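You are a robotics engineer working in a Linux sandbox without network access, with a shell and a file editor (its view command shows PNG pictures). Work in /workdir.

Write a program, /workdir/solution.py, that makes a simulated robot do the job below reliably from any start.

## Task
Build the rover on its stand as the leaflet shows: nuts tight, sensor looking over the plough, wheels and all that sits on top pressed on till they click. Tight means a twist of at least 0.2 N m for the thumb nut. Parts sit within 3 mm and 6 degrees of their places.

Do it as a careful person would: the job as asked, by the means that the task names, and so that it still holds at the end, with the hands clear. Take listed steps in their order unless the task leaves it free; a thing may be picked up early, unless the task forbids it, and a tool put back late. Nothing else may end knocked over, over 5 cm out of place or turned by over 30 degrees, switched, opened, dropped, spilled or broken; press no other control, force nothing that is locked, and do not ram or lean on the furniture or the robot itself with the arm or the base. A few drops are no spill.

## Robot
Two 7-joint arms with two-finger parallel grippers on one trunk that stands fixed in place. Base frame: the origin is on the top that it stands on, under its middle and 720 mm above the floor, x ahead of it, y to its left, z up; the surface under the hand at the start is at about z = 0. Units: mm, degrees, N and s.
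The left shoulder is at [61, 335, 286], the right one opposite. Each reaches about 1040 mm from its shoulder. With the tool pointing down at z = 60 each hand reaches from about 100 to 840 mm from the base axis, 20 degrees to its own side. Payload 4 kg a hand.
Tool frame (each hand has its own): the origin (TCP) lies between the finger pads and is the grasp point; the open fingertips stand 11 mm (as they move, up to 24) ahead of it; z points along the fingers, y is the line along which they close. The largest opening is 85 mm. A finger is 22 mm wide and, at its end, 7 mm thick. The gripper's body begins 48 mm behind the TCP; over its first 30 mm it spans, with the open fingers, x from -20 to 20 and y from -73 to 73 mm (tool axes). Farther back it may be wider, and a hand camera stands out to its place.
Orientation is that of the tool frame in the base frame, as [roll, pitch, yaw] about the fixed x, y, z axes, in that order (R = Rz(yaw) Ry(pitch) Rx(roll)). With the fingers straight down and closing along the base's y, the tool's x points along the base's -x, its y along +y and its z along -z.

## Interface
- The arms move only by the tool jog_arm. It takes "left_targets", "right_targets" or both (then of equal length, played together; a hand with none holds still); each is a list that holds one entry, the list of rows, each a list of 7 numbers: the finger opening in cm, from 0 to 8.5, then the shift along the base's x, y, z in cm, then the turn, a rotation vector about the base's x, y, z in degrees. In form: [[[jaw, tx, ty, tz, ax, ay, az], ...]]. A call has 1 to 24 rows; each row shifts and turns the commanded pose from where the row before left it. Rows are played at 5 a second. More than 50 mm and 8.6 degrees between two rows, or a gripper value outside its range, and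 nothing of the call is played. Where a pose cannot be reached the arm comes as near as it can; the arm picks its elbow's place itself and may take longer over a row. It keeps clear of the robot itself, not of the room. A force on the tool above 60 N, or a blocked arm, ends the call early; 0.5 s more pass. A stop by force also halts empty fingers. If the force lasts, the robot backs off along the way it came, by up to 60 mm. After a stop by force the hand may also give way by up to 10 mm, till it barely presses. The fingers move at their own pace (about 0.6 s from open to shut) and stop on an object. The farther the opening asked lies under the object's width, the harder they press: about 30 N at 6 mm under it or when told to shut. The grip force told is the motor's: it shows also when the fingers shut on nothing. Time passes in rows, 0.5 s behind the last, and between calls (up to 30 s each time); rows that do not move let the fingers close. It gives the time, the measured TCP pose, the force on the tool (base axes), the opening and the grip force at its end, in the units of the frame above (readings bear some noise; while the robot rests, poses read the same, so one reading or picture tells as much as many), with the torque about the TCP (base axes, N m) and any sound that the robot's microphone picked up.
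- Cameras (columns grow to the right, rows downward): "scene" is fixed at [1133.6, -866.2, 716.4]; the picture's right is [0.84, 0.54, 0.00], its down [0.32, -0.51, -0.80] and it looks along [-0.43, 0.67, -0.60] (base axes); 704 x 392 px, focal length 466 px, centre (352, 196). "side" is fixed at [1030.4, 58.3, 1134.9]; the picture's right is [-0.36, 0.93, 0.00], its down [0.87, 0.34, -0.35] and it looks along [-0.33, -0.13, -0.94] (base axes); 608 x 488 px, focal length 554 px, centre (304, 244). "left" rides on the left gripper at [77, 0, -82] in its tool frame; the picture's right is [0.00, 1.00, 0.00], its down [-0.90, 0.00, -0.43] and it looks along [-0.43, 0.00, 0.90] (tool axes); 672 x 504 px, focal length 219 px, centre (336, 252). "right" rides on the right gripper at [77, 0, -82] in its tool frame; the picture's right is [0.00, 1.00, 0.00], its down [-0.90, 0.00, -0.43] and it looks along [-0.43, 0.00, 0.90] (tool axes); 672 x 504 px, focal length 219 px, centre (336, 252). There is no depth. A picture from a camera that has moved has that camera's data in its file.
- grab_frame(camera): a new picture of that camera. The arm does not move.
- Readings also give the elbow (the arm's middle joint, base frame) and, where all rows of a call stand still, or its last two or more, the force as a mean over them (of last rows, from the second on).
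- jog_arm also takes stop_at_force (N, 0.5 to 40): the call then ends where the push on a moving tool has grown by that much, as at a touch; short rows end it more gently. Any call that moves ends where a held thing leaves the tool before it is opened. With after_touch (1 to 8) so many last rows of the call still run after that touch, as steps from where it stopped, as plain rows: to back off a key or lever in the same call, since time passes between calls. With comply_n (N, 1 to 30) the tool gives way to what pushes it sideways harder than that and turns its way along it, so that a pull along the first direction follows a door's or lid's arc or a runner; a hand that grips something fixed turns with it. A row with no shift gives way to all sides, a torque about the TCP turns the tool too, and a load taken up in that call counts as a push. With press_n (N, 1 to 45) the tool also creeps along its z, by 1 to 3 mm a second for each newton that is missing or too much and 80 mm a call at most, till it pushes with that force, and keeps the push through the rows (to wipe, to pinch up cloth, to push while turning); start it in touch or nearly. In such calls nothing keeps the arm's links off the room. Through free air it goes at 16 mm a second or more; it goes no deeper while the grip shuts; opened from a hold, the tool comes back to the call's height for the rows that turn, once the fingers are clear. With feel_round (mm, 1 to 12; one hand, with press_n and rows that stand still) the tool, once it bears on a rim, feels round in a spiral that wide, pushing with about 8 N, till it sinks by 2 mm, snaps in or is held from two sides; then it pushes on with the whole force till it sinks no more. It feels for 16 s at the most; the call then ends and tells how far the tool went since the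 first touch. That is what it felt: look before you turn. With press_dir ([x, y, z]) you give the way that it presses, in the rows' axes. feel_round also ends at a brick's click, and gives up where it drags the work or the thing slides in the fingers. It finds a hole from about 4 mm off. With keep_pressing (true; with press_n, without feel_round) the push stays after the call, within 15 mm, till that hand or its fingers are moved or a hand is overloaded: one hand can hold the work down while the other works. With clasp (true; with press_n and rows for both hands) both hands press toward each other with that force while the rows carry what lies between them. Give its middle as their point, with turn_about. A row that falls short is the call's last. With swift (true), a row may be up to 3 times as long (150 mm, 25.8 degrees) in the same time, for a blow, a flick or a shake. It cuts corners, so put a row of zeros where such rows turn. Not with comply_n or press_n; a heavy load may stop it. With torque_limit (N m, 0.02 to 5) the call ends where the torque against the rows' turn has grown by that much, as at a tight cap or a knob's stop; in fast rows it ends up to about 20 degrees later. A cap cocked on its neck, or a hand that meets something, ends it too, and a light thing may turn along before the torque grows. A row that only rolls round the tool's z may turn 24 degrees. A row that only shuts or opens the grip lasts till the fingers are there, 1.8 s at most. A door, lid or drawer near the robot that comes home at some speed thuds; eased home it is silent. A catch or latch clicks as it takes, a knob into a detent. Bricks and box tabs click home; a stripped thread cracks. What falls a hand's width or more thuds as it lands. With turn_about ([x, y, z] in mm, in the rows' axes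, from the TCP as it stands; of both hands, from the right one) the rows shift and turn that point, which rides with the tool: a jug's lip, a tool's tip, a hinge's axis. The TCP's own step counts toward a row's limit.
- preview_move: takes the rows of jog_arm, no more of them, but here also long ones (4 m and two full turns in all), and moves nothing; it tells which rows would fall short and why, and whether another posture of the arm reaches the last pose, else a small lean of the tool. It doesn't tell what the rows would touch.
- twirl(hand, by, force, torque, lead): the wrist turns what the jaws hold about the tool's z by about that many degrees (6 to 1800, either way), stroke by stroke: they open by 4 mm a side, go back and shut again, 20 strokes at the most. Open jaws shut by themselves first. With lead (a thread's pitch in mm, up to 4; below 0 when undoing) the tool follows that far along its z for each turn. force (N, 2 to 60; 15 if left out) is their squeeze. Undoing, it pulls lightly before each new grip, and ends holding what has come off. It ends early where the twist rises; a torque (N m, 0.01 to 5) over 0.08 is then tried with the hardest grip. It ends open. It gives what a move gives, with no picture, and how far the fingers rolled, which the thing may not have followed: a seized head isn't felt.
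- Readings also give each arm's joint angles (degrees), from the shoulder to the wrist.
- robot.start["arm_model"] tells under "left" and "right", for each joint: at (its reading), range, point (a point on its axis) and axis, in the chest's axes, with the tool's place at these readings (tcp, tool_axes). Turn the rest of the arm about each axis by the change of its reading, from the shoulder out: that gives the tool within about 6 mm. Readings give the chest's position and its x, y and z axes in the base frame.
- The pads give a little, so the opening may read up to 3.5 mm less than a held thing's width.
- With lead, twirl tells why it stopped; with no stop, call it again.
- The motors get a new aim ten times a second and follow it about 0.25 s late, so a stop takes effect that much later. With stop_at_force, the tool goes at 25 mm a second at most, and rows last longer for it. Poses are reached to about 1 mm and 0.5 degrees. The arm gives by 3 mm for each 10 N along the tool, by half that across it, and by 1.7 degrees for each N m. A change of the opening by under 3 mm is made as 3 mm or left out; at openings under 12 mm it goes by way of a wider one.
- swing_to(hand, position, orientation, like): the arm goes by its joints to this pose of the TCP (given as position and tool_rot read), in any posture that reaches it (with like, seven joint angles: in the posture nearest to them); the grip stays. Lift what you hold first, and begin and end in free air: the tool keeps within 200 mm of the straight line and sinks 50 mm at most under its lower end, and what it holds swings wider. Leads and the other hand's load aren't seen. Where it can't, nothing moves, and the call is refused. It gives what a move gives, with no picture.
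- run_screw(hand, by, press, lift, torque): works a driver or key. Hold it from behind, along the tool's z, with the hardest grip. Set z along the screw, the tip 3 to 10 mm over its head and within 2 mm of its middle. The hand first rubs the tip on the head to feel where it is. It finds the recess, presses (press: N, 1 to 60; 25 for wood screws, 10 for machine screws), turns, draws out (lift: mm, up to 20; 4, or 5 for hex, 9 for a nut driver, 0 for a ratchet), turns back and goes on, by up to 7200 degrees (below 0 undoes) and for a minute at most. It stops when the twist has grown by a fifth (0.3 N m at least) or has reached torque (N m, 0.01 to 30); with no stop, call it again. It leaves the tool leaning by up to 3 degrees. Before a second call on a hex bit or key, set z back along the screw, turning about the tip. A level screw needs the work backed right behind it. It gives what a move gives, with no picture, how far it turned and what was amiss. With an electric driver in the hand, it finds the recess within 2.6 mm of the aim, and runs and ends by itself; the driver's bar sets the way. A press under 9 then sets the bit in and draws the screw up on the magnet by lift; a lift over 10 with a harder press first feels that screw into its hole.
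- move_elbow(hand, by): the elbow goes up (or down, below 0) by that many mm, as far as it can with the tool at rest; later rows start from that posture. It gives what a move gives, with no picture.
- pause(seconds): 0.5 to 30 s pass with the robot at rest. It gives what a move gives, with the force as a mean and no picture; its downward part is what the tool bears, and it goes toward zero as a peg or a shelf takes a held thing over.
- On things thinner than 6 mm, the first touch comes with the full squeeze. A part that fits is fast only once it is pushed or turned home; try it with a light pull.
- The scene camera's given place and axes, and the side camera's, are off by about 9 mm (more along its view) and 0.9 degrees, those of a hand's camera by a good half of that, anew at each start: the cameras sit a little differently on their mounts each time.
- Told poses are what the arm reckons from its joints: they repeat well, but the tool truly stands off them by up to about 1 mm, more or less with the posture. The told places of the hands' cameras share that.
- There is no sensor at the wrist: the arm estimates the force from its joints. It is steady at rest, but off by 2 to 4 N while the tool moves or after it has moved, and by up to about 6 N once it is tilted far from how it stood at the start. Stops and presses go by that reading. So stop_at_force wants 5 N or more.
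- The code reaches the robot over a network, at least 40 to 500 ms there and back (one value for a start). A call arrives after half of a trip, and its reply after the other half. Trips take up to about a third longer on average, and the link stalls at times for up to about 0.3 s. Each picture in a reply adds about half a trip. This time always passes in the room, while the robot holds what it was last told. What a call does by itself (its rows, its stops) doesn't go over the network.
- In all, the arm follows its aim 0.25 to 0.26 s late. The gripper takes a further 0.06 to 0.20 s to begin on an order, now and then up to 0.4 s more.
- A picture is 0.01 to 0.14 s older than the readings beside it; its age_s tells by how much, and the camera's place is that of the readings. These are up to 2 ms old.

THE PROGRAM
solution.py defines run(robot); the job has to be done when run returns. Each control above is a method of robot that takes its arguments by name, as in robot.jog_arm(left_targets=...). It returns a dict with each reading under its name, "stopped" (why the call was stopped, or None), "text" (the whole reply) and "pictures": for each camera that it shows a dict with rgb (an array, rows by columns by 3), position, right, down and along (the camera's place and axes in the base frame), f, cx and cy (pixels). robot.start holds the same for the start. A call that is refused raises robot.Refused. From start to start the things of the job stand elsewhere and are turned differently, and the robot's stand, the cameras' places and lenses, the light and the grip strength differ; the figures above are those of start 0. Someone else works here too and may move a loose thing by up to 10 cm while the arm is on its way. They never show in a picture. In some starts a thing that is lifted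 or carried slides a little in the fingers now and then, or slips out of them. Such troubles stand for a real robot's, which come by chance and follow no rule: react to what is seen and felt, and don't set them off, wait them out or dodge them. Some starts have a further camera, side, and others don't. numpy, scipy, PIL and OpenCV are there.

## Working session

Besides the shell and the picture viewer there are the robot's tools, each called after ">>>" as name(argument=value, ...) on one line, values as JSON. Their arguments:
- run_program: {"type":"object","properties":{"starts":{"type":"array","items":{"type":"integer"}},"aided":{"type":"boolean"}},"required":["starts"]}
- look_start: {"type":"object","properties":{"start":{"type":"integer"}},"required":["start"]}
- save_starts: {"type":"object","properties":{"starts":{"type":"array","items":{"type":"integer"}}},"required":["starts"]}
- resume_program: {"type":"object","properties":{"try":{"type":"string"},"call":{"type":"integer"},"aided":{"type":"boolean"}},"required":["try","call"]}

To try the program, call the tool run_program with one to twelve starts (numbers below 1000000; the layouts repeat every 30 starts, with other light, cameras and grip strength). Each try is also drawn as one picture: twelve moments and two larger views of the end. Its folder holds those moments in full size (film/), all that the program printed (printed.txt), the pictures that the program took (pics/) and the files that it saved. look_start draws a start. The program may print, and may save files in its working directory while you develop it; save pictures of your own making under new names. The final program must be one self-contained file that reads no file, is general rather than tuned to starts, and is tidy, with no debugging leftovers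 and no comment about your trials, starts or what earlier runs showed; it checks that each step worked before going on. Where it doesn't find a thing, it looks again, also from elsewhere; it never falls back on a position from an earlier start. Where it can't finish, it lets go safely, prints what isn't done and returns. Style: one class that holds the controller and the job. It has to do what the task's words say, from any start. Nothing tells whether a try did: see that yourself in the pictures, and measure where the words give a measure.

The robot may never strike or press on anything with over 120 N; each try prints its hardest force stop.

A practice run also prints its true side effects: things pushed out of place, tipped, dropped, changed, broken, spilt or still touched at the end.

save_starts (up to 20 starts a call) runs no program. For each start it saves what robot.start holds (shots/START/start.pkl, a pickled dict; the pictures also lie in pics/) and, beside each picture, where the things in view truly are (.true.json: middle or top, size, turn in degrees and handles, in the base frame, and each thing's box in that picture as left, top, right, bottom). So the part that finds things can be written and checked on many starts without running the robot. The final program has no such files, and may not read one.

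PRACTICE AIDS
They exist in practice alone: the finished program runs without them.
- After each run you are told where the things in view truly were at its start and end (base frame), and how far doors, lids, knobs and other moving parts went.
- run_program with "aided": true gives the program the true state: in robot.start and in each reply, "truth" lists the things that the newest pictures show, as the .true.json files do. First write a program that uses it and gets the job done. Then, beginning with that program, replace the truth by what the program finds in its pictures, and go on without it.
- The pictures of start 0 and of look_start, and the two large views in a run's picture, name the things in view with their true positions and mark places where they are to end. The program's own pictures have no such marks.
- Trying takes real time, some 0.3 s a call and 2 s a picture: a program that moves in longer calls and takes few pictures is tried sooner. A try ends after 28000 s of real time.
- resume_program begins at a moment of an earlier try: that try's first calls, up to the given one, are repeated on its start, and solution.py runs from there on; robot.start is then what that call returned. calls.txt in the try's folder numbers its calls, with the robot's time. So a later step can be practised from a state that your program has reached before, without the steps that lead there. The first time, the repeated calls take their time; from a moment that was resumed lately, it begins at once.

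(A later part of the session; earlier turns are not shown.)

```bash
cd /workdir; sed -n 420,600p src/s6_job.py; cat src/s5_plan.py
```

```text
        return [s for s in PARTS[kind].seats if not any(np.allclose(s, t.seat) for t in self.built)]

    def in_the_way(self, thing, seat):
        """The loose parts that lie where a part has to pass into its seat."""
        traits, goal = PARTS[thing.kind], self.chassis.pose @ seat
        frames = [shifted(goal @ pose(-traits.way * back), up * UP)
                  for back in (0, 10, traits.entry + 5) for up in (0, 20)]
        return [t for t in self.loose
                if t is not thing and not t.lost and crowds(t, thing.kind, frames, 4)]

    def room(self, *but):
        return room_of(self.things(but), self.shunned)

    def plan_mount(self, thing, room, limit=DEAREST):
        best = None
        for seat in self.free_seats(thing.kind):
            if not any(t is other for t in self.in_the_way(thing, seat) for other in room.things):
                plan = plan_move(room, thing, self.chassis.pose @ seat,
                                 0.6 if thing.kind == "nut" else 8, limit)
                if plan:
                    best, limit = altered(plan, seat=seat), plan.cost
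        return best

    def free_spots(self, thing):
        """Bare places on the table with room for a part, the handiest first."""
        cloud, spots = self.room(thing).cloud[::3, :2], []
        rover = inv(self.chassis.pose)
        for x, y in product(range(420, 761, 20), range(-480, 481, 20)):
            spot = np.array([x, y + self.chassis.pose[1, 3], 0])
            room = min(norm(cloud - spot[:2], axis=1).min(),
                       max(abs(carry(rover, spot)) - [130, 105, 0])) - SHAPES[thing.kind].radius
            far = max(norm((spot - shoulder_of(hand))[:2]) for hand in HANDS)
            if room > -0.4 * SHAPES[thing.kind].radius:
                spots.append((max(far, 660) + 5 * max(30 - room, 0), spot))
        chosen = []
        for _, spot in sorted(spots, key=lambda pair: pair[0]):
            if len(chosen) < 10 and all(norm(spot - other) > 90 for other in chosen):
                chosen.append(spot)
        return chosen

    def places_at(self, spot, room, kind, attitude):
        """The poses in which a part can lie at a spot, clear of the things around it."""
        shape = SHAPES[kind]
        frames = [resting(shape, heading @ attitude) for heading in turns("z", 8)]
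        frames = [shifted(f, (spot - carry(f, shape.middle)) * [1, 1, 0]) for f in frames]
        return [f for f in frames if gap_to(shape, carry(inv(f), room.cloud)) > 12]

    def plan_relay(self, thing, attitude=np.eye(4), onward=True, limit=DEAREST):
        """A way to move a part to a free spot; if onward, to one from which it can be mounted."""
        room, best = self.room(thing), None
        for count, spot in enumerate(self.free_spots(thing)):
            for goal in self.places_at(spot, room, thing.kind, attitude):
                plan = plan_move(room, thing, goal, limit=limit)
                if plan and onward:
                    then = self.plan_mount(altered(thing, pose=goal), room, limit - plan.cost)
                    plan = then and altered(plan, cost=plan.cost + then.cost)
                if plan:
                    best, limit = plan, plan.cost
            if best and best.cost < 16 + 6 * count:
                break
        return best

    def helpful_moves(self, thing):
        """Tries moves that clear the way for a part, set it more upright or draw it out."""
        blocking = min((self.in_the_way(thing, s) for s in self.free_seats(thing.kind)), key=len)
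        near = [t for t in self.neighbours(thing) + self.neighbours(self.chassis)
                if t is not thing and any(t is other for other in self.loose)]
        for other in blocking or [t for t in near if self.plan_mount(thing, self.room(thing, t))]:
            yield self.plan_relay(other)
            yield self.plan_relay(other, onward=False)
            yield plan_drag(self.room(other), other)
        for attitude in [np.eye(4)] + PARTS[thing.kind].rests:
            if attitude[2, 2] > thing.pose[2, 2] + 0.1:
                yield self.plan_relay(thing, attitude, onward=False)
        yield plan_drag(self.room(thing), thing)

    def next_move(self, kind):
        """The move that mounts a part of this kind, or one that makes that possible."""
        parts = [t for t in self.loose if t.kind == kind and not t.lost]
        plan = cheapest(self.plan_mount(thing, self.room(thing)) for thing in parts)
        if not plan or plan.cost > 25:
            limit = plan.cost - 4 if plan else DEAREST
            plan = cheapest(self.plan_relay(thing, limit=limit) for thing in parts) or plan
        for thing in parts:
            plan = plan or next(filter(None, self.helpful_moves(thing)), None)
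        if not plan:
            for thing in parts:
                thing.lost = True
            raise RuntimeError(f"no {kind} is within reach" if parts else f"no {kind} was found")
        return plan

    # ---- the steps

    def carry_out(self, plan):
        """Does a move; one that goes wrong is shunned from then on."""
        self.shunned += [plan.thing.pose @ plan.grip.aim, plan.goal @ plan.grip.aim]
        if not plan.grip.width:
            self.drag(plan)
        elif plan.seat is None:
            self.pick(plan)
            self.set_down(plan.goal, plan.put)
        else:
            self.pick(plan)
            self.mount(plan)
        del self.shunned[-2:]

    def put_away(self):
        """Puts the load back where it came from, or else on a free spot."""
        load, room = self.load, self.room(self.load.thing)
        homes, load.home = [load.home] if load.home is not None else [], None
        spots = product([np.eye(4)] + PARTS[load.thing.kind].rests, self.free_spots(load.thing))
        for goal in homes + [place for attitude, spot in spots
                             for place in self.places_at(spot, room, load.thing.kind, attitude)]:
            tool = self.tool_for(goal)
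            put = lean_of(tool) < STEEPEST and access(room, self.hand, tool, load.width)
            if put and put.cost < 9:
                self.shunned.append(tool)
                self.set_down(goal, put)
                return
        self.jog(shifted(self.tool(), -self.tool()[2, 3] * UP), pace=4, stop_at_force=5)
        load.thing.pose, load.thing.lost = self.tool() @ load.frame, True
        self.let_go(Record(opening=load.width + 12, shift=0))

    def complete(self, kind):
        """Fills all the seats of one kind of part, trying anew after a mishap."""
        for _ in range(len(self.free_seats(kind)) + SPARE_MOVES):
            try:
                if self.load:
                    self.put_away()
                if self.missing(kind):
                    self.recover_missing(kind)
                self.carry_out(self.next_move(kind))
            except RuntimeError as mishap:
                print(f"Trying again: {mishap}.")
                self.jog(self.raised(self.tool(), self.tool()[2, 3] + 50), pace=10)
            if not self.free_seats(kind):
                return
        raise RuntimeError(f"the {kind} couldn't be mounted")

    def inspect(self):
        """Looks whether all that shows on the finished rover is still in its seat."""
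        views = self.look_around(self.chassis.pose[:3, 3], 230)
        for thing in [t for t in self.built if PARTS[t.kind].clicks]:
            try:
                self.confirm(thing, views)
            except RuntimeError as fault:
                print(f"To be mended: {fault}.")

    def stand_clear(self):
        if self.load:
            self.put_away()
        self.park()

    def build(self):
        self.take_stock()
        for _ in range(2):
            kinds = [kind for kind in PARTS if self.free_seats(kind)]
            for kind in kinds:
                self.complete(kind)
            if kinds:
                self.inspect()

    def run(self):
        for stage in (self.build, self.stand_clear):
            try:
                stage()
            except RuntimeError as trouble:
                print(f"Stopped: {trouble}.")
        left = [f"{len(self.free_seats(kind))} x {kind}" for kind in PARTS if self.free_seats(kind)]
        print(f"Not mounted: {', '.join(left)}." if left else "The rover is built.")


def run(robot):
    RoverBuilder(robot).run()
# ---------------------------------------------------------------------------------- planning

HANDS = {"left": 1, "right": -1}
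OTHER = {"left": "right", "right": "left"}
LINKS = (420.8, 314.3, 309.5)
WIDE, HOVER, STEEPEST, DEAREST = 85, 75, 54, 80
TILTS = (0, -12, 12, -24, 24, -35, 35, -45, 45, -53, 53)


def pointing_down(at, yaw):
    return pose(at, z=yaw, y=180)


def shoulder_of(hand):
    return np.array([60, 330 * HANDS[hand], 285.8])


def parking(hand):
    return pointing_down((370, 380 * HANDS[hand], 330), 90 * HANDS[hand])


def senses_of(hand):
    side = HANDS[hand]
    return np.array([-side, 1, side, 1, side, 1, side])


def wrist_of(hand, tool):
    """The wrist, from the shoulder."""
    return carry(tool, -LINKS[2] * UP) - shoulder_of(hand)


def lean_of(tool):
    return angle_between(tool[:3, 2], -UP)


def joints_for(hand, tool):
    """The joint angles that give a tool pose with the elbow at its highest, or None."""
    upper, fore, _ = LINKS
    wrist = wrist_of(hand, tool)
    if not 270 < norm(wrist) < 724 or wrist[0] < 70:
        return None
    bend = np.arccos((wrist @ wrist - upper ** 2 - fore ** 2) / (2 * upper * fore))
    dip = np.arccos(unit(wrist)[2]) - np.arctan2(fore * np.sin(bend), upper + fore * np.cos(bend))
    heading, dip, bend = np.degrees([np.arctan2(wrist[1], wrist[0]), dip, bend])
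    rest = pose(y=-dip - bend, z=-heading) @ tool
    twist = np.degrees(np.arctan(rest[1, 2] / (rest[0, 2] + 1e-9)))
    rest = pose(z=-twist) @ rest
    nod, roll = np.degrees(np.arctan2([rest[0, 2], -rest[1, 0]], [rest[2, 2], -rest[1, 1]]))
    if abs(nod) > 112 or abs(roll) > 165:
        return None
    return senses_of(hand) * [heading, dip, 0, bend, twist, nod, roll]


def arm_of(hand, joints):
    """Points along an arm, and its tool's pose."""
    angles, frame, points = senses_of(hand) * joints, pose(shoulder_of(hand)), []
    for k, length in enumerate(LINKS):
        frame = frame @ pose(z=angles[2 * k], y=angles[2 * k + 1]) @ pose(length * UP)
        points.append(carry(frame, np.outer(np.arange(-9, 1) * length / 10, UP)))
    return np.vstack(points), frame @ pose(z=angles[6] + 180)


def room_of(things, shunned=()):
    """What the arms have to keep clear of, and the tool poses that they had better not use."""
    cloud = np.vstack([carry(t.pose, SHAPES[t.kind].cloud) for t in things] + [np.empty((0, 3))])
    middle = sum(t.pose[1, 3] for t in things if t.kind == "chassis")
    return Record(things=things, cloud=cloud, tall=cloud[cloud[:, 2] > 110][::2], known={},
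                  sides=(min(middle - 660, -400), max(middle + 660, 400)), shunned=shunned,
                  arms={hand: arm_of(hand, joints_for(hand, parking(hand)))[0] for hand in HANDS})


def gap_to(shape, points, reach=40):
    near = ((points > shape.corners.min(0) - reach) & (points < shape.corners.max(0) + reach))
    return distance_to(shape, points[near.all(1)]).min(initial=reach)


def swept(points, direction, lengths):
    return np.vstack([points + length * direction for length in lengths])


def arm_margin(room, hand, points):
    """By how much an arm clears tall things, the other arm and the room beside the table."""
    return min(cdist(points[:-2], room.tall).min(initial=999) - 62,
               cdist(points, room.arms[OTHER[hand]]).min() - 190,
               points[:, 1].min() - room.sides[0], room.sides[1] - points[:, 1].max())


def reach_for(room, hand, tool):
    """The posture in which a hand works at a tool pose, with its cost; or None."""
    raised = [shifted(tool, HOVER * way) for way in (UP, -tool[:3, 2])]
    joints = joints_for(hand, tool)
    if joints is None or any(joints_for(hand, frame) is None for frame in raised):
        return None
    margin = arm_margin(room, hand, arm_of(hand, joints)[0])
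    cost = (5 * ramp(norm(wrist_of(hand, tool)), 680, 724) + 2 * ramp(abs(joints[5]), 18, 5)
            + 10 * ramp(margin, 35, 0) ** 2
            + 9 * sum(norm((tool - other) * [50, 50, 50, 1]) < 12 for other in room.shunned))
    return Record(joints=joints, cost=cost) if margin > 0 else None


def fingers_for(room, tool, width):
    """The opening and the sideways shift with which the fingers best get to a grip; or None."""
    def gap_of(opening, shift, points):
        hand = gripper(round(opening))
        floor = carry(tool @ pose((0, shift, 0)), hand.corners)[:, 2].min()
        return gap_to(hand, points - [0, shift, 0], 6) if floor > 1 else -1

    points, choices = carry(inv(tool), room.cloud), []
    points = points[(abs(points[:, :2]) < 130).all(1)]
    shut = gap_of(width, 0, swept(points, -tool[2, :3], (0, 10, 25, 45)))
    points = swept(points, UP, (0, 8, 20, 45))
    for spare, shift in ((16, 0), (10, 0), (6, 0), (8, 3), (8, -3)) if shut > 0 else ():
        opening = max(12, width + spare)
        gap = min(shut, gap_of(opening, shift, points)) if opening <= WIDE else 0
        cost = 8 * ramp(gap, 5, 0) ** 2 + 6 * ramp(spare / 2 - abs(shift), 7, 0) ** 2
        if gap > 0:
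            choices.append(Record(opening=opening, shift=shift, cost=cost))
    return cheapest(choices)


def cheapest(choices):
    return min(filter(None, choices), key=lambda choice: choice.cost, default=None)


def access(room, hand, tool, width):
    """How a hand gets to a grip and away from it, with the cost; or None."""
    key = (np.round(tool, 2) + 0.0).tobytes()
    if (key, hand) not in room.known:
        room.known[key, hand] = reach_for(room, hand, tool)
    arm = room.known[key, hand]
    if arm and (key, width) not in room.known:
        room.known[key, width] = fingers_for(room, tool, width)
    fingers = arm and room.known[key, width]
    return fingers and altered(fingers, joints=arm.joints, cost=arm.cost + fingers.cost)


def tilted(frame, tilt, width, bite):
    """The tool that leans about a frame's y, with its fingertips past the origin by the bite."""
    sine, cosine = -np.sin(np.radians(tilt)), np.cos(np.radians(tilt))
    x = 11 * np.clip(sine / 0.6, -1, 1) - bite * sine
    z = fingertip(width) - (bite - (11 * np.sign(sine) - x) * sine) / cosine
    return frame @ pose(y=tilt) @ pose((-x, 0, -z))


def grips_for(thing):
    """The ways to take a thing from above as it lies.

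    In the thing's own frame, aim is the tool before the fingers close and frame the tool after.
    """
    traits, own, tried = PARTS[thing.kind], inv(thing.pose), []
    for turn, spot, side in product(traits.alike, traits.holds, SIDES):
        frame = thing.pose @ turn @ spot.frame
        closing, down = side * frame[:3, 0], unit(frame[:3, 0] * frame[2, 0] - UP)
        frame[:3, :3] = np.c_[np.cross(closing, down), closing, down]
        key = (np.round(frame + spot.bite, 2) + 0.0).tobytes()
        if abs(closing[2]) > 0.65 or key in tried:
            continue
        tried.append(key)
        for tilt, skew in product(TILTS, spot.skews):
            aim, tool = (tilted(frame @ pose(z=angle), tilt, spot.width,
                                min(spot.bite, frame[2, 3] - 2)) for angle in (skew, 0))
            across = (spot.width + 26 * abs(np.sin(np.radians(skew)))) / np.cos(np.radians(skew))
            cost = spot.cost + (lean_of(aim) / 16) ** 2 + 4 * abs(closing[2]) + abs(skew) / 3
            if lean_of(aim) < STEEPEST and across < WIDE - 6:
                yield Record(aim=own @ aim, frame=own @ tool, across=across, width=spot.width,
                             cost=cost)


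def suits(room, thing, grip):
    """Whether the hand gets to a grip past the rest of the part, and that has room to turn."""
    shape = SHAPES[thing.kind]
    points = swept(carry(inv(grip.aim), shape.cloud), UP, (0, 10, 25, 45))
    around = carry(grip.frame @ inv(thing.pose @ grip.aim), room.cloud)
    return (gap_to(gripper(round(grip.across + 5)), points) > 0.5
            and (grip.across == grip.width or gap_to(shape, around) > 3))


def plan_move(room, thing, goal, fair_lean=16, limit=DEAREST):
    """The cheapest way to bring a thing to a pose in one grip, or None."""
    best, ends = None, goal @ PARTS[thing.kind].alike
    for grip in sorted(grips_for(thing), key=lambda g: g.cost):
        leans = np.degrees(np.arccos(-(ends @ grip.frame)[:, 2, 2].clip(-1, 1)))
        costs = np.where(leans < STEEPEST, grip.cost + (leans / fair_lean) ** 2, np.inf)
        for hand in HANDS if costs.min() < limit else ():
            take = access(room, hand, thing.pose @ grip.aim, grip.across)
            for k in np.argsort(costs) if take and suits(room, thing, grip) else ():
                if costs[k] + take.cost >= limit:
                    break
                put = access(room, hand, ends[k] @ grip.frame, grip.width)
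                if put:
                    cost = costs[k] + take.cost + put.cost + max(abs(put.joints - take.joints)) / 70
                    if cost < limit:
                        limit = cost
                        best = Record(thing=thing, hand=hand, grip=grip, take=take, put=put,
                                      goal=ends[k], seat=None, cost=cost)
    return best


def plan_drag(room, thing):
    """A way to slide a thing, with shut fingers on its top, to where it can be gripped."""
    shape, slides, plans = SHAPES[thing.kind], [], []
    for length, heading in product((35, 70), turns("z", 8)):
        path = [shifted(thing.pose, way * heading[:3, 0]) for way in np.linspace(0, length, 6)]
        gaps = [gap_to(shape, carry(inv(frame), room.cloud)) for frame in path]
        if min(gaps[1:]) >= min(gaps[0], 4):
            then = plan_move(room, altered(thing, pose=path[-1]), path[-1])
            slides.append(then and Record(goal=path[-1], cost=then.cost + length / 20))
    skin = carry(thing.pose, shape.points)
    top = skin[skin[:, 2] > skin[:, 2].max() - 1]
    top = top[np.argsort(norm(top - middle_of(thing), axis=1))][::len(top) // 8 + 1]
    for slide in sorted(filter(None, slides), key=lambda s: s.cost):
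        for point, yaw, tilt, hand in product(top, range(0, 360, 45), (0, -24, 24, -40, 40), HANDS):
            aim = inv(thing.pose) @ tilted(pointing_down(point, yaw), tilt, 0, 0)
            take = access(room, hand, thing.pose @ aim, 0)
            put = take and access(room, hand, slide.goal @ aim, 0)
            if put:
                cost = take.cost + put.cost + (tilt / 16) ** 2 + norm(point - top[0]) / 5
                plans.append(Record(thing=thing, hand=hand, grip=Record(aim=aim, width=0),
                                    take=altered(take, opening=0), goal=slide.goal, cost=cost))
        if plans:
            break
    return cheapest(plans)


def crowds(other, kind, frames, margin):
    """Whether a thing comes nearer than the margin to a part in any of these poses."""
    shape, cloud = SHAPES[kind], carry(other.pose, SHAPES[other.kind].cloud)
    return any(gap_to(shape, carry(inv(frame), cloud), margin + 1) < margin for frame in frames)
```

```bash
cd /workdir; cat src/s3_vision.py src/s4_search.py
```

```text
# ------------------------------------------------------------------------------------ vision


def view_of(picture, mount=np.eye(4), tool=None, opening=None):
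    """A picture with its camera's pose; a hand camera's fingers are marked as blind."""
    told = pose(picture["position"])
    axes = np.transpose([picture[name] for name in ("right", "down", "along")])
    told[:3, :3] = Rotation.from_matrix(axes).as_matrix()
    image = cv2.GaussianBlur(np.asarray(picture["rgb"], "f4"), (0, 0), 0.6)
    view = Record(image=image, told=told, pose=told @ mount, focal=picture["f"],
                  centre=np.array([picture["cx"], picture["cy"]]) - 0.5,
                  open=np.ones(image.shape[:2], "u1"), screens=[], tints=[])
    if tool is not None:
        blot(view, view.open, gripper(round(opening)).prisms[2:], tool, 2)
    bench = np.array(list(product(range(300, 900, 10), range(-600, 600, 10), [0])))
    pixels = project(view, bench)
    wood = sample(image, pixels[sample(view.open, pixels) > 0])
    wood = wood[(wood[:, 0] > wood[:, 1]) & (wood[:, 1] > 1.1 * wood[:, 2])]
    view.wood = np.median(wood if len(wood) > 20 else image.reshape(-1, 3), 0)
    return view


def project(view, points):
    seen = (points - view.pose[:3, 3]) @ view.pose[:3, :3]
    return view.focal * seen[..., :2] / np.maximum(seen[..., 2:], 1) + view.centre


def sample(image, pixels):
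    """The picture's values at any array of places; zero outside of it."""
    flat = pixels.reshape(-1, 2).astype("f4")
    grid = np.pad(flat, ((0, 512 - len(flat) % 512), (0, 0))).reshape(-1, 512, 2)
    values = cv2.remap(image, grid, None, cv2.INTER_LINEAR).reshape(-1, *image.shape[2:])
    return values[:len(flat)].reshape(pixels.shape[:-1] + image.shape[2:])


def blot(view, mask, prisms, frame, border):
    """Clears the part of a mask that some prisms cover."""
    for p in prisms:
        outline = cv2.convexHull(project(view, carry(frame, p.corners)).round().astype("i4"))
        cv2.fillConvexPoly(mask, outline, 0)
        if border:
            cv2.polylines(mask, [outline], True, 0, 2 * border)


def without(view, things, border=1):
    """The view, blind also where these things stand."""
    mask = view.open.copy()
    for thing in things:
        blot(view, mask, SHAPES[thing.kind].prisms, thing.pose, border)
    return altered(view, open=mask)


def in_sight(view, shape, frame, points):
    """Which points of a shape are hidden neither by itself nor by the view's screens."""
    shown = sample(view.open, project(view, carry(frame, points))) > 0
    for screen, place in [(shape, frame)] + [(SHAPES[s.kind], s.pose) for s in view.screens]:
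        shown[shown] = ~hidden_by(screen, carry(inv(place), view.pose[:3, 3]),
                                  carry(inv(place) @ frame, points[shown]))
    return shown


def outline_of(shape, frame, view):
    """Points on the edges that the view shows of a shape, and the edges' directions."""
    eye = carry(inv(frame), view.pose[:3, 3])
    facing = (shape.planes[:, :3] @ eye + shape.planes[:, 3] > 0)[shape.between]
    edges = np.flatnonzero((facing[:, 0] != facing[:, 1]) | (facing[:, 0] & shape.sharp))
    ends = np.cumsum(norm(shape.runs[edges], axis=1))
    marks = np.arange(0.5, ends[-1], max(1.5, ends[-1] / 1200))
    index = np.searchsorted(ends, marks)
    directions = unit(shape.runs[edges[index]])
    points = (shape.starts + shape.runs)[edges[index]] - (ends[index] - marks)[:, None] * directions
    shown = in_sight(view, shape, frame, points)
    return points[shown], directions[shown]


def match_edges(view, frame, points, directions, reach):
    """For points on a shape's edges, where the picture has an edge within reach (pixels)."""
    pixels = project(view, carry(frame, points))
    along = unit(project(view, carry(frame, points + 0.1 * directions)) - pixels)
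    across = along[:, ::-1] * [1, -1]
    steps = np.arange(-reach - 1, reach + 1.01, 0.5)
    lines = pixels[:, None] + steps[:, None] * across[:, None]
    left, middle, right = (sample(view.image, lines + k * along[:, None]) / view.wood
                           for k in (-1, 0, 1))
    profile = (left + middle + right) / 3
    slope = norm(profile[:, 2:] - profile[:, :-2], axis=2)
    before, peak, after = slope[:, :-2], slope[:, 1:-1], slope[:, 2:]
    is_edge = (peak >= before) & (peak > after) & (peak > norm(left - right, axis=2)[:, 2:-2])
    is_edge &= sample(view.open, lines[:, 2:-2]) > 0
    merit = is_edge * np.sqrt(peak) * np.exp(-(steps[2:-2] / reach) ** 2)
    best = np.arange(len(points)), merit.argmax(1)
    bend = np.minimum(before - 2 * peak + after, -1e-6)
    offsets = steps[2:-2][best[1]] + (is_edge * 0.25 * (before - after) / bend)[best]
    return Record(view=view, points=points, across=across, offsets=offsets,
                  strength=np.sqrt(np.minimum(peak, 0.4)),
                  pixels=pixels + offsets[:, None] * across,
                  weights=is_edge[best] * np.clip((peak[best] - 0.03) / 0.1, 0, 1))


def misses(match, frame, view=None):
    """By how many pixels the edges of a shape at this pose miss the picture's."""
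    pixels = project(view or match.view, carry(frame, match.points))
    return ((pixels - match.pixels) * match.across).sum(1)


def best_step(matches, slopes, freedom):
    """Of many steps within the freedom, the one that lays a shape's edges on the strongest."""
    strength = np.vstack([m.strength for m in matches])
    picks, width = np.arange(0, len(strength), len(strength) // 700 + 1), strength.shape[1]
    rng, steps = np.random.default_rng(0), np.zeros((1, 6))
    for spread in (1, 0.4, 0.15):
        jumps = rng.uniform(-spread, spread, (900, 6)) * freedom
        steps = np.vstack([steps, np.resize(steps, (900, 6)) + jumps])
        columns = np.round(2 * steps @ slopes[:, picks]).astype(int) + width // 2
        merits = strength[picks, columns.clip(0, width - 1)] * (columns >= 0) * (columns < width)
        steps = steps[np.argsort(-merits.sum(1))[:15]]
    return steps[0]


def fit(shape, frame, views, freedom, reaches=(9, 2.5, 2, 1.5), axes=np.eye(4)):
    """Moves a shape till its edges meet the pictures'; gives its pose and the share that do.

    freedom is how far it may be off along and about the axes.
    """
    pivot = axes.copy()
    pivot[:3, 3] = carry(frame, shape.middle)
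    rest, step, stiffness = inv(pivot) @ frame, np.zeros(6), 4 / (np.square(freedom) + 1e-6)
    for reach in reaches:
        matches = [match_edges(v, frame, *outline_of(shape, frame, v), reach) for v in views]
        weights = np.concatenate([m.weights for m in matches])
        trials = [pivot @ motion(step + nudge) @ rest for nudge in 0.01 * np.eye(7, 6)]
        errors = np.array([np.concatenate([misses(m, t) for m in matches]) for t in trials])
        slopes = (errors[:6] - errors[6]) * 100
        change = best_step(matches, slopes, freedom) if reach > 5 else np.zeros(6)
        for scale in () if reach > 5 else (reach, reach / 2, reach / 3):
            weighted = slopes * weights / (1 + ((errors[6] + change @ slopes) / scale) ** 2) ** 2
            change = -np.linalg.solve(weighted @ slopes.T + np.diag(stiffness),
                                      weighted @ errors[6] + stiffness * step)
        step += change
        frame = pivot @ motion(step) @ rest
    met = np.minimum(3 * weights, 1) * np.exp(-((errors[6] + change @ slopes) / 0.9) ** 2)
    return frame, met.sum() / (len(met) + 10)


def ramp(value, zero, one):
    return np.clip((value - zero) / (one - zero), 0, 1)


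def tints_of(view):
    """For each pixel, how much it looks like each colour, with the table's wood as reference."""
    if not view.tints:
        r, g, b = cv2.split(np.log((view.image + 6) / (view.wood + 6)))
        light, red, blue = (r + g + b) / 3, r - g, b - g
        plain = ramp(red, 0.25, 0.12) * ramp(red, -0.5, -0.35) * ramp(blue, 0.7, 0.55)
        grey = plain * ramp(blue - red, 0.08, 0.22)
        black = plain * ramp(light - 0.4 * grey, -0.55, -0.9) * ramp(blue, -0.3, -0.05)
        view.tints.append(np.uint8(255 * np.dstack([
            np.maximum(black, ramp(light, -1.2, -1.8)), grey * ramp(light, -0.9, -0.5),
            ramp(blue, 0.35, 0.6), ramp(red, 0.15, 0.35) * ramp(blue + 0.5 * red, 0, 0.2),
            ramp(red, -0.2, -0.35) * ramp(blue, 0.35, 0.2),
            ramp(blue - 0.25 * light, -0.1, -0.3) * ramp(abs(red), 0.3, 0.2),
            np.maximum(grey, ramp(abs(light), 0.2, 0.5)), np.ones_like(light)])))
    return view.tints[0]


CELL, CEILING = 3.0, 129
DOUBTFUL, FAIR, SURE = 0.25, 0.33, 0.42


def colour_space(views, middle, reach):
    """For each cell over a piece of the table, how much the views agree on each colour there."""
    low = np.r_[middle[:2] - reach, 0]
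    counts = (np.r_[2 * (middle - low)[:2], CEILING] / CELL).astype(int)
    layers, shares = [], np.zeros((*counts[::-1], 8), "u1")
    for view in views:
        rows, columns = np.indices(view.open.shape)
        rays = unit(np.dstack([columns - view.centre[0], rows - view.centre[1],
                               np.full(rows.shape, view.focal)]))
        steepness = np.maximum(-rays @ view.pose[2, :3], 0) * min(1, 300 / view.pose[2, 3])
        lens = np.c_[np.eye(3, 2) * view.focal, [*view.centre, 1]]
        weighted = tints_of(view) * (view.open * steepness ** 2).astype("f4")[..., None]
        layers.append((lens @ (inv(view.pose) @ pose(low))[:3] * [CELL, CELL, CELL, 1],
                       [half.astype("u1") for half in np.dsplit(weighted, 2)]))
    for level in range(counts[2]):
        sums = np.zeros((2, counts[1], counts[0], 4), "f4")
        for (camera, halves), k in product(layers, range(2)):
            plane = np.c_[camera[:, :2], camera[:, 2] * level + camera[:, 3]]
            sums[k] += cv2.warpPerspective(halves[k], plane, counts[:2].tolist(),
                                           flags=cv2.INTER_LINEAR | cv2.WARP_INVERSE_MAP)
        shares[level] = np.dstack(sums * (255 / (sums[1, :, :, 3:] + 25)))
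    bare = (shares[0, :, :, :METAL].max(2) < 100) & (shares[0, :, :, ANY] > 80)
    table = np.zeros_like(bare)
    rows, columns = (np.flatnonzero(bare.mean(axis) > 0.1) for axis in (1, 0))
    if len(rows) and len(columns):
        table[rows[0]:rows[-1], columns[0]:columns[-1]] = True
    return Record(shares=shares, low=low, counts=counts, table=table)


def pattern_of(shape, frame):
    """Points that should and that shouldn't show a shape's colours from above, with weights."""
    upward = shape.normals @ frame[2, :3]
    chance = np.clip(upward + 0.35, 0, 1) * (shape.colours != ANY)
    chance *= carry(frame, shape.points)[:, 2] < CEILING
    chance /= np.sqrt(np.bincount(shape.colours, chance) + 1e-9)[shape.colours]
    picks = np.searchsorted(np.cumsum(chance), np.arange(1, 131) * 0.618034 % 1 * chance.sum())
    outside = shape.points[picks] + 8 * shape.normals[picks]
    outside += 3 * unit(outside - shape.middle)
    free = distance_to(shape, outside) > 5
    points = np.vstack([shape.points[picks] - shape.normals[picks], outside[free]])
    weights = np.r_[np.full(130, 1 / 130), np.full(free.sum(), -0.7 / free.sum())]
    return carry(frame, points), shape.colours[np.r_[picks, picks[free]]], weights


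def likely_poses(shape, space, frames, count):
    """Slides the shape over the table in each of these attitudes; gives the best matches."""
    nx, ny, nz = space.counts
    strides, shares, found = np.array([8, 8 * nx, 8 * nx * ny]), space.shares.ravel(), []
    colours = np.setdiff1d(shape.colours, [ANY, METAL])
    coloured = np.max([space.shares[..., c].max(0) for c in colours], 0) > 90
    rows, columns = np.nonzero(cv2.dilate(coloured.astype("u1"), np.ones((7, 7))) * space.table)
    for frame in frames:
        frame = pose(-carry(frame, shape.middle) * [1, 1, 0]) @ frame
        points, colours, weights = pattern_of(shape, frame)
        cells = np.round(points / CELL).astype(int)
        cells[:, 2] = np.clip(cells[:, 2], 0, nz - 1)
        (x0, y0, _), (x1, y1, _) = -cells.min(0), space.counts - cells.max(0)
        inside = (columns >= x0) & (columns < x1) & (rows >= y0) & (rows < y1)
        places, offsets = (8 * (rows * nx + columns))[inside], cells @ strides + colours
        few = np.r_[:14, 130:140]
        places = places[np.argsort(-weights[few] @ shares[offsets[few, None] + places])[:1200]]
        merits = weights @ shares[offsets[:, None] + places] / 255
        shifts = space.low + CELL * np.c_[places // 8 % nx, places // 8 // nx, 0 * places]
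        for _ in range(count if len(places) else 0):
            best = merits.argmax()
            found.append((merits[best], pose(shifts[best]) @ frame))
            merits[norm(shifts - shifts[best], axis=1) < 25] = -1
    return found


def colour_match(shape, frame, views):
    """The share of a shape's visible skin that has its colour in the views."""
    picks = np.flatnonzero(shape.colours != ANY)[::len(shape.points) // 400]
    right, shown = np.zeros(ANY), np.zeros(ANY)
    for view in views:
        seen = in_sight(view, shape, frame, shape.points[picks])
        tints = sample(tints_of(view), project(view, carry(frame, shape.points[picks])))
        tints = tints[np.arange(len(picks)), shape.colours[picks]] / 255
        right += np.bincount(shape.colours[picks], seen * tints, ANY)
        shown += np.bincount(shape.colours[picks], seen, ANY)
    return (right / np.sqrt(shown + 1)).sum() / (np.sqrt(shown).sum() + 1)


def middle_of(thing):
    return carry(thing.pose, SHAPES[thing.kind].middle)


def resting(shape, attitude, lift=0):
    return pose((0, 0, lift - carry(attitude, shape.corners)[:, 2].min())) @ attitude


def overlap(thing, other):
    """The share of a thing that lies inside another."""
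    own, others = SHAPES[thing.kind], SHAPES[other.kind]
    if norm(middle_of(thing) - middle_of(other)) > own.radius + others.radius:
        return 0
    return np.mean(distance_to(others, carry(inv(other.pose) @ thing.pose, own.cloud)) < 1)


def nearest_views(views, point, count=4):
    showing = [v for v in views if sample(v.open, project(v, point[None]))[0]]
    return sorted(showing, key=lambda v: norm(v.pose[:3, 3] - point))[:count]


def sighting(kind, frame, views, freedom, **options):
    """A thing as it is measured near a likely pose, with how well it matches (0 to 1)."""
    frame, edges = fit(SHAPES[kind], frame, views, freedom, **options)
    colours = colour_match(SHAPES[kind], frame, views)
    return Record(kind=kind, pose=frame, match=edges * min(1, 0.2 + 1.2 * colours), lost=False)


def best_of(sightings):
    return max(sightings, key=lambda thing: thing.match)


def levelled(frame):
    """The pose, with an axis that is all but upright set upright."""
    axis = frame[:3, abs(frame[2, :3]).argmax()]
    lean = np.degrees(np.cross(axis * np.sign(axis[2]), UP))
    return turned(frame, lean) if norm(lean) < 4 else frame


def twist_between(kind, one, other):
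    """The angle between two poses of a thing, given the turns that leave its look the same."""
    alike = PARTS[kind].alike if kind in PARTS and not PARTS[kind].marked else np.eye(4)[None]
    traces = np.trace((inv(one) @ other @ alike)[:, :3, :3], axis1=1, axis2=2)
    return np.degrees(np.arccos(np.clip((traces.max() - 1) / 2, -1, 1)))


@lru_cache(maxsize=None)
def attitudes(kind):
    """For each way in which a part can lie on the table or in its rack, its possible headings."""
    shape, rests, groups = SHAPES[kind], PARTS[kind].rests, []
    headings = turns("z", 12 if shape.radius < 25 else 24 if shape.radius < 60 else 48)
    upright = [resting(shape, np.eye(4), lift) for lift in sorted({0, PARTS[kind].racked})]
    for rest in upright + [resting(shape, attitude) for attitude in rests]:
        repeats = sum(twist_between(kind, rest, heading @ rest) < 1 for heading in headings)
        groups.append([heading @ rest for heading in headings[:len(headings) // repeats]])
    return groups


def clashes(thing, others):
    return any(overlap(thing, other) + overlap(other, thing) > 0.25 for other in others)


def search(kind, groups, space, views, known, count=1, freedom=(5, 5, 1, 2, 2, 9)):
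    """Finds up to so many things of a kind that aren't among the known ones."""
    def near(things, reach):
        return [t for t in things if norm(middle_of(t) - middle_of(guess)) < reach]

    shape, tried, found, places = SHAPES[kind], [], [], 0
    guesses = [Record(kind=kind, pose=frame, merit=merit, rest=rest)
               for rest, frames in enumerate(groups)
               for merit, frame in likely_poses(shape, space, frames, count + 2) if merit > 0.08]
    for guess in sorted(guesses, key=lambda g: -g.merit):
        around = near(tried, shape.radius)
        rivals = [t for t in around if t.rest == guess.rest]
        if around:
            share, most = (0.6, 4) if best_of(around).match > SURE else (0.5, 9)
            worth = guess.merit > share * around[0].merit and len(rivals) < most and all(
                twist_between(kind, t.pose, guess.pose) > 600 / shape.radius
                for t in near(rivals, 10))
        else:
            worth = places < 2 * count + 5 and sum(t.match > SURE for t in found) < count
        if not worth or clashes(guess, known):
            continue
        showing = nearest_views(views, middle_of(guess))
        if showing:
            places += not around
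            tried.append(altered(guess, **vars(sighting(kind, guess.pose, showing, freedom))))
            found = []
            for thing in sorted(tried, key=lambda t: -t.match):
                if thing.match > DOUBTFUL and not clashes(thing, known + found):
                    found.append(thing)
    return [altered(thing, pose=levelled(thing.pose)) for thing in found[:count]]


def mount_error(shape, frame, views):
    """How a hand camera sits off its told place, from several views of one standing thing."""
    def placed(x):
        return frame @ pose((x[6], x[7], 0), z=x[8])

    def mounted(view, x):
        return altered(view, pose=view.told @ motion(x))

    def errors(x):
        return np.concatenate([m.weights * misses(m, placed(x), mounted(m.view, x))
                               for m in matches] + [x[:6] * [1, 1, 0.5, 9, 9, 9]])

    x = np.zeros(9)
    for freedom, reach in (((14, 14, 14, 0.7, 0.7, 4), 14), ((8, 8, 6, 0.5, 0.5, 2), 9),
                           ((3, 3, 3, 0.3, 0.3, 1), 3)):
        fits = [(view, *fit(shape, placed(x), [view], freedom, (reach, 3, 2, 1.5)))
                for view in views]
        bar = max([0.25] + [0.65 * share for _, _, share in fits])
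        matches = [match_edges(view, seen, *outline_of(shape, seen, view), 1.5)
                   for view, seen, share in fits if share > bar]
        x = least_squares(errors, x, loss="soft_l1").x
        views = [mounted(view, x) for view in views]
    return motion(x) if len(matches) >= 4 else None


def find_chassis(views):
    """Roughly where the chassis stands, by its colours alone."""
    space = colour_space(views, np.array([600, 0, 0]), (330, 600))
    guesses = likely_poses(SHAPES["chassis"], space, turns("z", 90), 1)
    return max(guesses, key=lambda guess: guess[0])[1] if guesses else None


def find_leaflet(views, chassis):
    """The leaflet's easel behind the chassis, in a list."""
    shape = SHAPES["leaflet"]
    space = altered(colour_space(views, chassis.pose[:3, 3] - [270, 0, 0], (250, 400)), table=1)
    guesses = likely_poses(shape, space, [pose(z=angle) for angle in range(-30, 31, 3)], 1)
    rough = [sighting("leaflet", frame, views, (12, 12, 0, 0, 0, 4))
             for _, frame in sorted(guesses, key=lambda guess: -guess[0])[:5]]
    slid = [sighting("leaflet", best_of(rough).pose @ pose((0, y, 0)), views, (6, 12, 0, 0, 0, 2))
            for y in range(-160, 161, 20) if rough]
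    return sorted(slid, key=lambda t: -t.match * colour_match(shape, t.pose, views) ** 2)[:1]
```

```bash
cd /workdir; cat dev/wrap.py dev/L.py dev/rep.py dev/sum.py dev/t11.py dev/lg.sh 2>/dev/null; cat lg.sh 2>/dev/null; ls; ls runs 2>/dev/null | tail -40; nproc; free -m
```

```text
# ======================= development logging (not part of the program)
import pickle, os, sys, time, copy, traceback, resource
np.set_printoptions(precision=1, suppress=True, linewidth=220)
G = Record(n=0, views=[], fits=[], cks=[], b=None, truth=None, t0=time.time())
def dl(A, B):
    D = inv(A) @ B
    return '[' + ' '.join(f'{x:.1f}' for x in D[:3, 3]) + '|' + ' '.join(f'{x:.1f}' for x in turn_of(D)) + ']'
def dw(A, B):
    return '[' + ' '.join(f'{x:.1f}' for x in (B - A)[:3, 3]) + '|' + ' '.join(f'{x:.1f}' for x in turn_of(B @ inv(A))) + ']'
LOG = open('log.txt', 'w')
def log(*a):
    print(*a, file=LOG, flush=True)
class Proxy:
    def __init__(s, r): s.r = r; s.start = r.start; s.Refused = r.Refused; s.hard = ''
    def __getattr__(s, k):
        def f(**kw):
            try: r = getattr(s.r, k)(**kw)
            except s.Refused as e:
                log('   REFUSED', k, kw, e); raise
            G.n += 1
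            if k == 'grab_frame':
                G.truth = r.get('truth'); return r
            h = G.b.hand
            hard = [l for l in r['text'].split('\n') if l.startswith('hardest')]
            if hard and hard[0] != s.hard: s.hard = hard[0]; log('   !!ARM', G.n, k, hard[0])
            if r['stopped'] or r.get('heard') or 'press_n' in kw or k == 'twirl':
                ld = G.b.load; T = pose(r[h + '_position']); T[:3, :3] = Rotation.from_euler('xyz', r[h + '_tool_rot'], degrees=True).as_matrix()
                log(f'   #{G.n} t{r["time_s"]} {k}', {a: v for a, v in kw.items() if a in ('press_n', 'feel_round', 'stop_at_force', 'by')}, 'off', dw(G.goal, T @ ld.frame) if ld and hasattr(G, 'goal') else r[h + '_position'], 'F', r[h + '_force'], 'w', r[h + '_width'], str(r['stopped'])[:48], 'HEARD ' + str(r['heard']) if r.get('heard') else '', r.get('fingers rolled', ''))
            return r
        return f
_look = RoverBuilder.look
def look(self):
    v = _look(self); v.n = G.n
    G.views.append(dict(n=G.n, hand=self.hand, tool=self.tool(), width=float(self.reading('width')), mount=self.mounts[self.hand], truth=G.truth))
    return v
RoverBuilder.look = look
_fit = fit
def fit(shape, frame, views, freedom, *a, **kw):
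    r = _fit(shape, frame, views, freedom, *a, **kw)
    if sys._getframe(1).f_code.co_name in ('measure_seat', 'measure_rover'):
        log(f'     rover #{views[0].n} {r[1]:.2f}', dw(frame, r[0])); G.fits.append(dict(n=views[0].n, kind='chassis', prior=frame, pose=r[0], match=r[1], by='rover', built=copy.deepcopy(G.b.built)))
    return r
_sighting = sighting
def sighting(kind, frame, views, freedom, **kw):
    r = _sighting(kind, frame, views, freedom, **kw); by = sys._getframe(1).f_code.co_name
    if (len(views) == 1 or by == 'is_seated' and views) and by not in ('search', 'review') and hasattr(views[0], 'n'):
        tr = [np.array(t['centre']) - middle_of(r) for t in G.truth or [] if t['name'].endswith(kind)]
        A = kw.get('axes', np.eye(4))
        m = pose(SHAPES[kind].middle)
        log(f'     {by} #{views[0].n} {kind} {r.match:.2f}', dw(inv(A) @ frame @ m, inv(A) @ r.pose @ m), f'truth{min(tr, key=norm)}' if tr else '')
        G.fits.append(dict(n=views[0].n, kind=kind, prior=frame, pose=r.pose, match=r.match, by=by, screens=copy.deepcopy(views[0].screens)))
    return r
_next = RoverBuilder.next_move
def next_move(self, kind):
    G.cks.append((G.n, copy.deepcopy({k: v for k, v in vars(self).items() if k not in ('robot', 'state', 'rover')})))
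    dump()
    p = _next(self, kind); G.goal = p.goal
    log(f'@{G.n} t{self.state["time_s"]} {kind}: {p.thing.kind} from {p.thing.pose[:3, 3]} to {p.goal[:3, 3]} {p.hand} cost {p.cost:.0f} lean {lean_of(p.thing.pose @ p.grip.aim):.0f}/{lean_of(p.goal @ p.grip.aim):.0f} ' + (f'w{p.grip.width} open {p.take.opening:.0f}/{p.put.opening:.0f} {"SEAT" if p.seat is not None else "TABLE"}' if p.grip.width else 'DRAG'))
    return p
RoverBuilder.next_move = next_move
def dump():
    pickle.dump(dict(views=G.views, fits=G.fits, cks=G.cks), open('log.pkl', 'wb'))
_print = print
def print(*a, **kw):
    if 'file' not in kw: _print('>>>', G.n, *a, file=LOG, flush=True)
    _print(*a, **kw)
def run(robot):
    b = G.b = RoverBuilder(Proxy(robot))
    if robot.start['time_s'] > 0:
        folder, n = open('/workdir/tmp/resume.txt').read().split(); G.n = int(n)
        vars(b).update([c for k, c in pickle.load(open(f'/workdir/runs/{folder}/log.pkl', 'rb'))['cks'] if k == G.n][0])
        b.rover = shape_of(SHAPES['chassis'].prisms + [altered(p, corners=carry(inv(b.chassis.pose) @ t.pose, p.corners)) for t in b.built for p in SHAPES[t.kind].prisms], 8)
        b.take_stock = lambda: None
    try:
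        (globals().get('experiment') or RoverBuilder.run)(b)
    except Exception:
        print(traceback.format_exc())
    dump()
    print('built', len(b.built), 't', b.state['time_s'], 'real', round(time.time() - G.t0), 'cpu', round(time.process_time()), 'MB', resource.getrusage(0).ru_maxrss // 1000)
import pickle,sys,glob,time,os
os.environ['OMP_NUM_THREADS']='1';os.environ['OPENBLAS_NUM_THREADS']='1'
sys.path.insert(0,'/workdir/dev')
from u import sheet,gam
open('/workdir/dev/sol.py','w').write(''.join(open(f).read() for f in sorted(glob.glob('/workdir/src/s*.py'))))
from sol import *
import sol
np.set_printoptions(precision=2,suppress=True,linewidth=200)
NAMES={'drive motor':'motor','motor clamp':'clamp','rover battery':'battery','thumb nut':'nut','rover wheel':'wheel','deck':'deck','controller':'controller','plough':'plough'}
def tool_of(p):
    h=p['cam']; T=pose(p['state'][h+'_position']); T[:3,:3]=Rotation.from_euler('xyz',p['state'][h+'_tool_rot'],degrees=True).as_matrix(); return T
def mk(p,mount=np.eye(4)):
    v=view_of(p,mount,tool_of(p),p['state'][p['cam']+'_width']) if p['cam'] in('left','right') else view_of(p)
    v.cam=p['cam']; v.tag=p['tag']; return v
def shots(i,run=13): return pickle.load(open(f'/workdir/runs/{run:03d}_start{i}/shots.pkl','rb'))
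def starts(i):
    s=pickle.load(open(f'/workdir/shots/{i}/start.pkl','rb')); return [dict(p,cam=c,tag='start',state=s) for c,p in s['pictures'].items()]
def truth(S):
    return list({(t['name'],tuple(t['centre'])):t for s in S for t in s['truth'] or []}.values())
def draw(v,things,scale=2,crop=None):
    im=cv2.resize(gam(np.clip(v.image,0,255).astype('u1'),.8),None,fx=scale,fy=scale,interpolation=cv2.INTER_CUBIC)
    for k,T in things:
        for q in project(v,carry(T,outline_of(SHAPES[k],T,v)[0])): cv2.circle(im,tuple(((q+.5)*scale).astype(int).tolist()),0 if scale<3 else 1,(0,255,0),-1)
    if crop:
        c=((project(v,carry(things[0][1],SHAPES[things[0][0]].middle))+.5)*scale); im=cv2.getRectSubPix(im,(crop,crop),tuple(np.clip(c,0,[im.shape[1]-1,im.shape[0]-1]).round().tolist()))
    return im
def desc(T): return f"{T[:3,3].round(1)} {Rotation.from_matrix(T[:3,:3]).as_euler('xyz',degrees=True).round(1)}"
import json
from PIL import Image
class Run:
    def __init__(s,name):
        s.d=glob.glob(f'/workdir/runs/{name}')[0]; vars(s).update(pickle.load(open(s.d+'/log.pkl','rb'))); s.V={v['n']:v for v in s.views}
    def view(s,n):
        m=s.V[n]; F=sorted([f[:-4] for f in glob.glob(s.d+'/pics/*.png') if not os.path.basename(f).startswith('000')],key=lambda f:int(os.path.basename(f).split('_')[0])); f=F[len(F)-len(s.views)+list(s.V).index(n)]; assert f.endswith(m['hand']); p=json.load(open(f+'.json')); p['rgb']=np.array(Image.open(f+'.png').convert('RGB'))
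        v=view_of(p,m['mount'],m['tool'],m['width']); v.tool=m['tool']; v.truth=m['truth']; v.n=n; v.width=m['width']; v.hand=m['hand']; return v
    def at(s,n): return [f for f in s.fits if f['n']==n]
    def builder(s,n):
        b=RoverBuilder(Record(start=None)); vars(b).update([c for k,c in s.cks if k<=n][-1]); return b
def zoom(v,things,p,w=160,size=640,mask=True):
    c=project(v,np.array(p,float)); sc=size/w; M=np.array([[sc,0,size/2-sc*c[0]],[0,sc,size/2-sc*c[1]]])
    im=cv2.warpAffine(gam(np.clip(v.image,0,255).astype('u1'),.7),M,(size,size),flags=cv2.INTER_CUBIC)
    if mask:
        m=cv2.warpAffine(v.open*255,M,(size,size))>127; im[m^np.roll(m,1,0)|m^np.roll(m,1,1)]=(0,128,255)
    for (k,T),col in zip(things,[(0,255,0),(255,0,0),(255,0,255)]*9):
        for q in project(v,carry(T,outline_of(SHAPES[k] if isinstance(k,str) else k,T,v)[0])): cv2.circle(im,tuple((M@[*q,1]).round().astype(int).tolist()),1,col,-1)
    return im
COL=[(30,30,30),(200,200,200),(40,80,220),(220,30,30),(30,160,60),(220,190,20),(130,130,150),(160,120,120)]
def topmap(b,extra=(),sc=0.55):
    y0=b.chassis.pose[1,3]+620; im=np.full((int(780*sc),int(1240*sc),3),(235,215,180),'u1')
    px=lambda P:np.c_[(y0-P[:,1])*sc,(960-P[:,0])*sc].round().astype('i4')
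    L=[(carry(t.pose,p.corners),p.colour) for t in b.things() for p in SHAPES[t.kind].prisms if p.solid]
    for C,c in sorted(L,key=lambda a:a[0][:,2].max()): cv2.fillConvexPoly(im,cv2.convexHull(px(C)),COL[c])
    for h in HANDS: cv2.circle(im,tuple(px(shoulder_of(h)[None])[0].tolist()),int(723*sc),(0,0,0),1)
    for sh,T in extra:
        for p in sh.prisms: cv2.polylines(im,[cv2.convexHull(px(carry(T,p.corners)))],True,(255,0,255),1)
    return im
def stock(i):
    b=RoverBuilder(Record(start=None)); vars(b).update(pickle.load(open('/workdir/dev/B13.pkl','rb'))[i])
    for t in b.loose: t.pose=levelled(t.pose)
    return b
import glob
def rep(old,new,n=1):
    hits=[(f,open(f).read()) for f in sorted(glob.glob('/workdir/src/s*.py'))]
    c=sum(s.count(old) for f,s in hits)
    if c==0 or (n and c!=n): print('!!!! MATCHES',c,old[:90]); return
    for f,s in hits:
        if old in s: open(f,'w').write(s.replace(old,new))
def block(first,nxt,new):
    for f in sorted(glob.glob('/workdir/src/s*.py')):
        s=open(f).read()
        if first in s:
            a=s.index(first); b=s.index(nxt,a+1) if nxt else len(s); open(f,'w').write(s[:a]+new+s[b:]); return
    print('!!!! NO BLOCK',first)
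import sys,glob,re
for d in sorted(glob.glob(f'/workdir/runs/{int(sys.argv[1]):03d}_*'),key=lambda d:int(d.split('start')[1])):
    if len(sys.argv)>2 and d.split('start')[1] not in sys.argv[2:]: continue
    o='== '+d.split('/')[-1]; prev=None
    for l in open(d+'/log.txt'):
        w=l.split()
        if not w: continue
        if l[0]=='@':
            lean=re.search(r'lean (\S+)',l)[1]
            o+=f" | {w[0][1:]}{w[3][:3]}"+{'SEAT':'','TABLE':'>T','DRAG':'>D'}[w[-1]]+('' if max(map(int,lean.split('/')))<16 else ' '+lean)
        elif l.startswith('>>>'): o+='\n   '+l[4:].strip()+'\n  '
        elif '!!ARM' in l and not re.search(r' 0(\.0)? N',l) or 'REFUSED' in l: o+='\n   '+l.strip()[:230]+'\n  '
        elif w[0][0]=='#':
            if 'feel_round' in l: o+=' f'
            elif 'press_n' in l: o+=' P'
            elif 'twirl' in l: o+='t'
            elif "'stop_at_force': 6" not in l and "'stop_at_force': 5" not in l and ' None ' not in l: o+=' STOP'+w[0]
            if 'HEARD' in l: h=l.split('HEARD ')[1].strip(); o+='*' if h=='snap' else f'<{h}>'
        elif w[0]=='measure_load':
            if prev and prev[1]==w[1]:
                if float(w[3])>float(prev[3])+.1: o+=f" slid{w[1]}"
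                elif float(prev[3])<.33: o+=f" low{w[1]}"
            prev=w
        elif l[0] not in ' @' or w[0]=='File': o+='\n'+l.rstrip()
    print(o)
from L import *
from multiprocessing import Pool
def simulate(b,o=''):
    t0=time.time()
    for kind in PARTS:
        if b.free_seats(kind): o+=' | '+kind[:3]
        for n in range(8):
            if not b.free_seats(kind): break
            try: p=b.next_move(kind)
            except RuntimeError as e:
                t=[t for t in b.loose if t.kind==kind]
                if not t: o+=' MISSING'; break
                for u in t: u.lost=False
                t=t[0]; o+=f' NONE{t.pose[:2,3].round()}'; s=b.free_seats(kind)[0]; p=Record(thing=t,seat=s,goal=b.chassis.pose@s)
            else:
                if not p.grip.width: p.seat=None; o+=' DRAG'
                elif p.grip.across>p.grip.width: o+=f' SKEW{norm(turn_of(inv(p.grip.aim)@p.grip.frame)):.0f}'
                o+=f" {'' if p.seat is not None else 'RELAY-'+p.thing.kind[:3]+'-'}{p.hand[0]}{p.cost:.0f}"+(f"/{lean_of(p.goal@p.grip.aim):.0f}" if lean_of(p.goal@p.grip.aim)>2 else '')
            if p.seat is None: p.thing.pose=p.goal
            else: b.loose=[t for t in b.loose if t is not p.thing]; b.built.append(altered(p.thing,pose=p.goal,seat=p.seat))
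    print(o,f'{time.time()-t0:.0f}s',flush=True)
def one(i): simulate(stock(i),f'{i}:')
if __name__=='__main__':
    Pool(2).map(one,[int(a) for a in sys.argv[1:]] or range(12),1)
#!/bin/bash
# lg.sh run start from to
awk -v a=$3 -v b=$4 '{ if (match($0,/[#@][0-9]+|^>>> [0-9]+/)) { s=substr($0,RSTART,RLENGTH); gsub(/[^0-9]/,"",s); n=s+0 } if (n>=a && n<=b) print }' /workdir/runs/$(printf %03d $1)_start$2/log.txt | sed "s/stopped in row [0-9]* ([a-z]* hand)://; s/jog_arm //; s/measure_load/ld/; s/^ *//; s/'//g; s/stop_at_force/stop/; s/-0\.0/0/g; s/\([ [|]\)0\.0/\10/g; s/the force on the.*/force/" | cut -c1-${5:-170}
dev
mk.sh
mont.py
pics
runs
shots
solution.py
src
start0
tab.py
tmp
002_start1
004_start0
005_start0
006_start27
007_start27
008_start27
009_start27
010_start27
011_start27
012_start27
013_start0
013_start1
013_start10
013_start11
013_start2
013_start3
013_start4
013_start5
013_start6
013_start7
013_start8
013_start9
014_start7
014_start8
015_start10
015_start11
015_start12
015_start13
015_start14
015_start15
015_start26
015_start27
2
               total        used        free      shared  buff/cache   available
Mem:            3984         346        3304          13         560        3638
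Swap:              0           0           0
```

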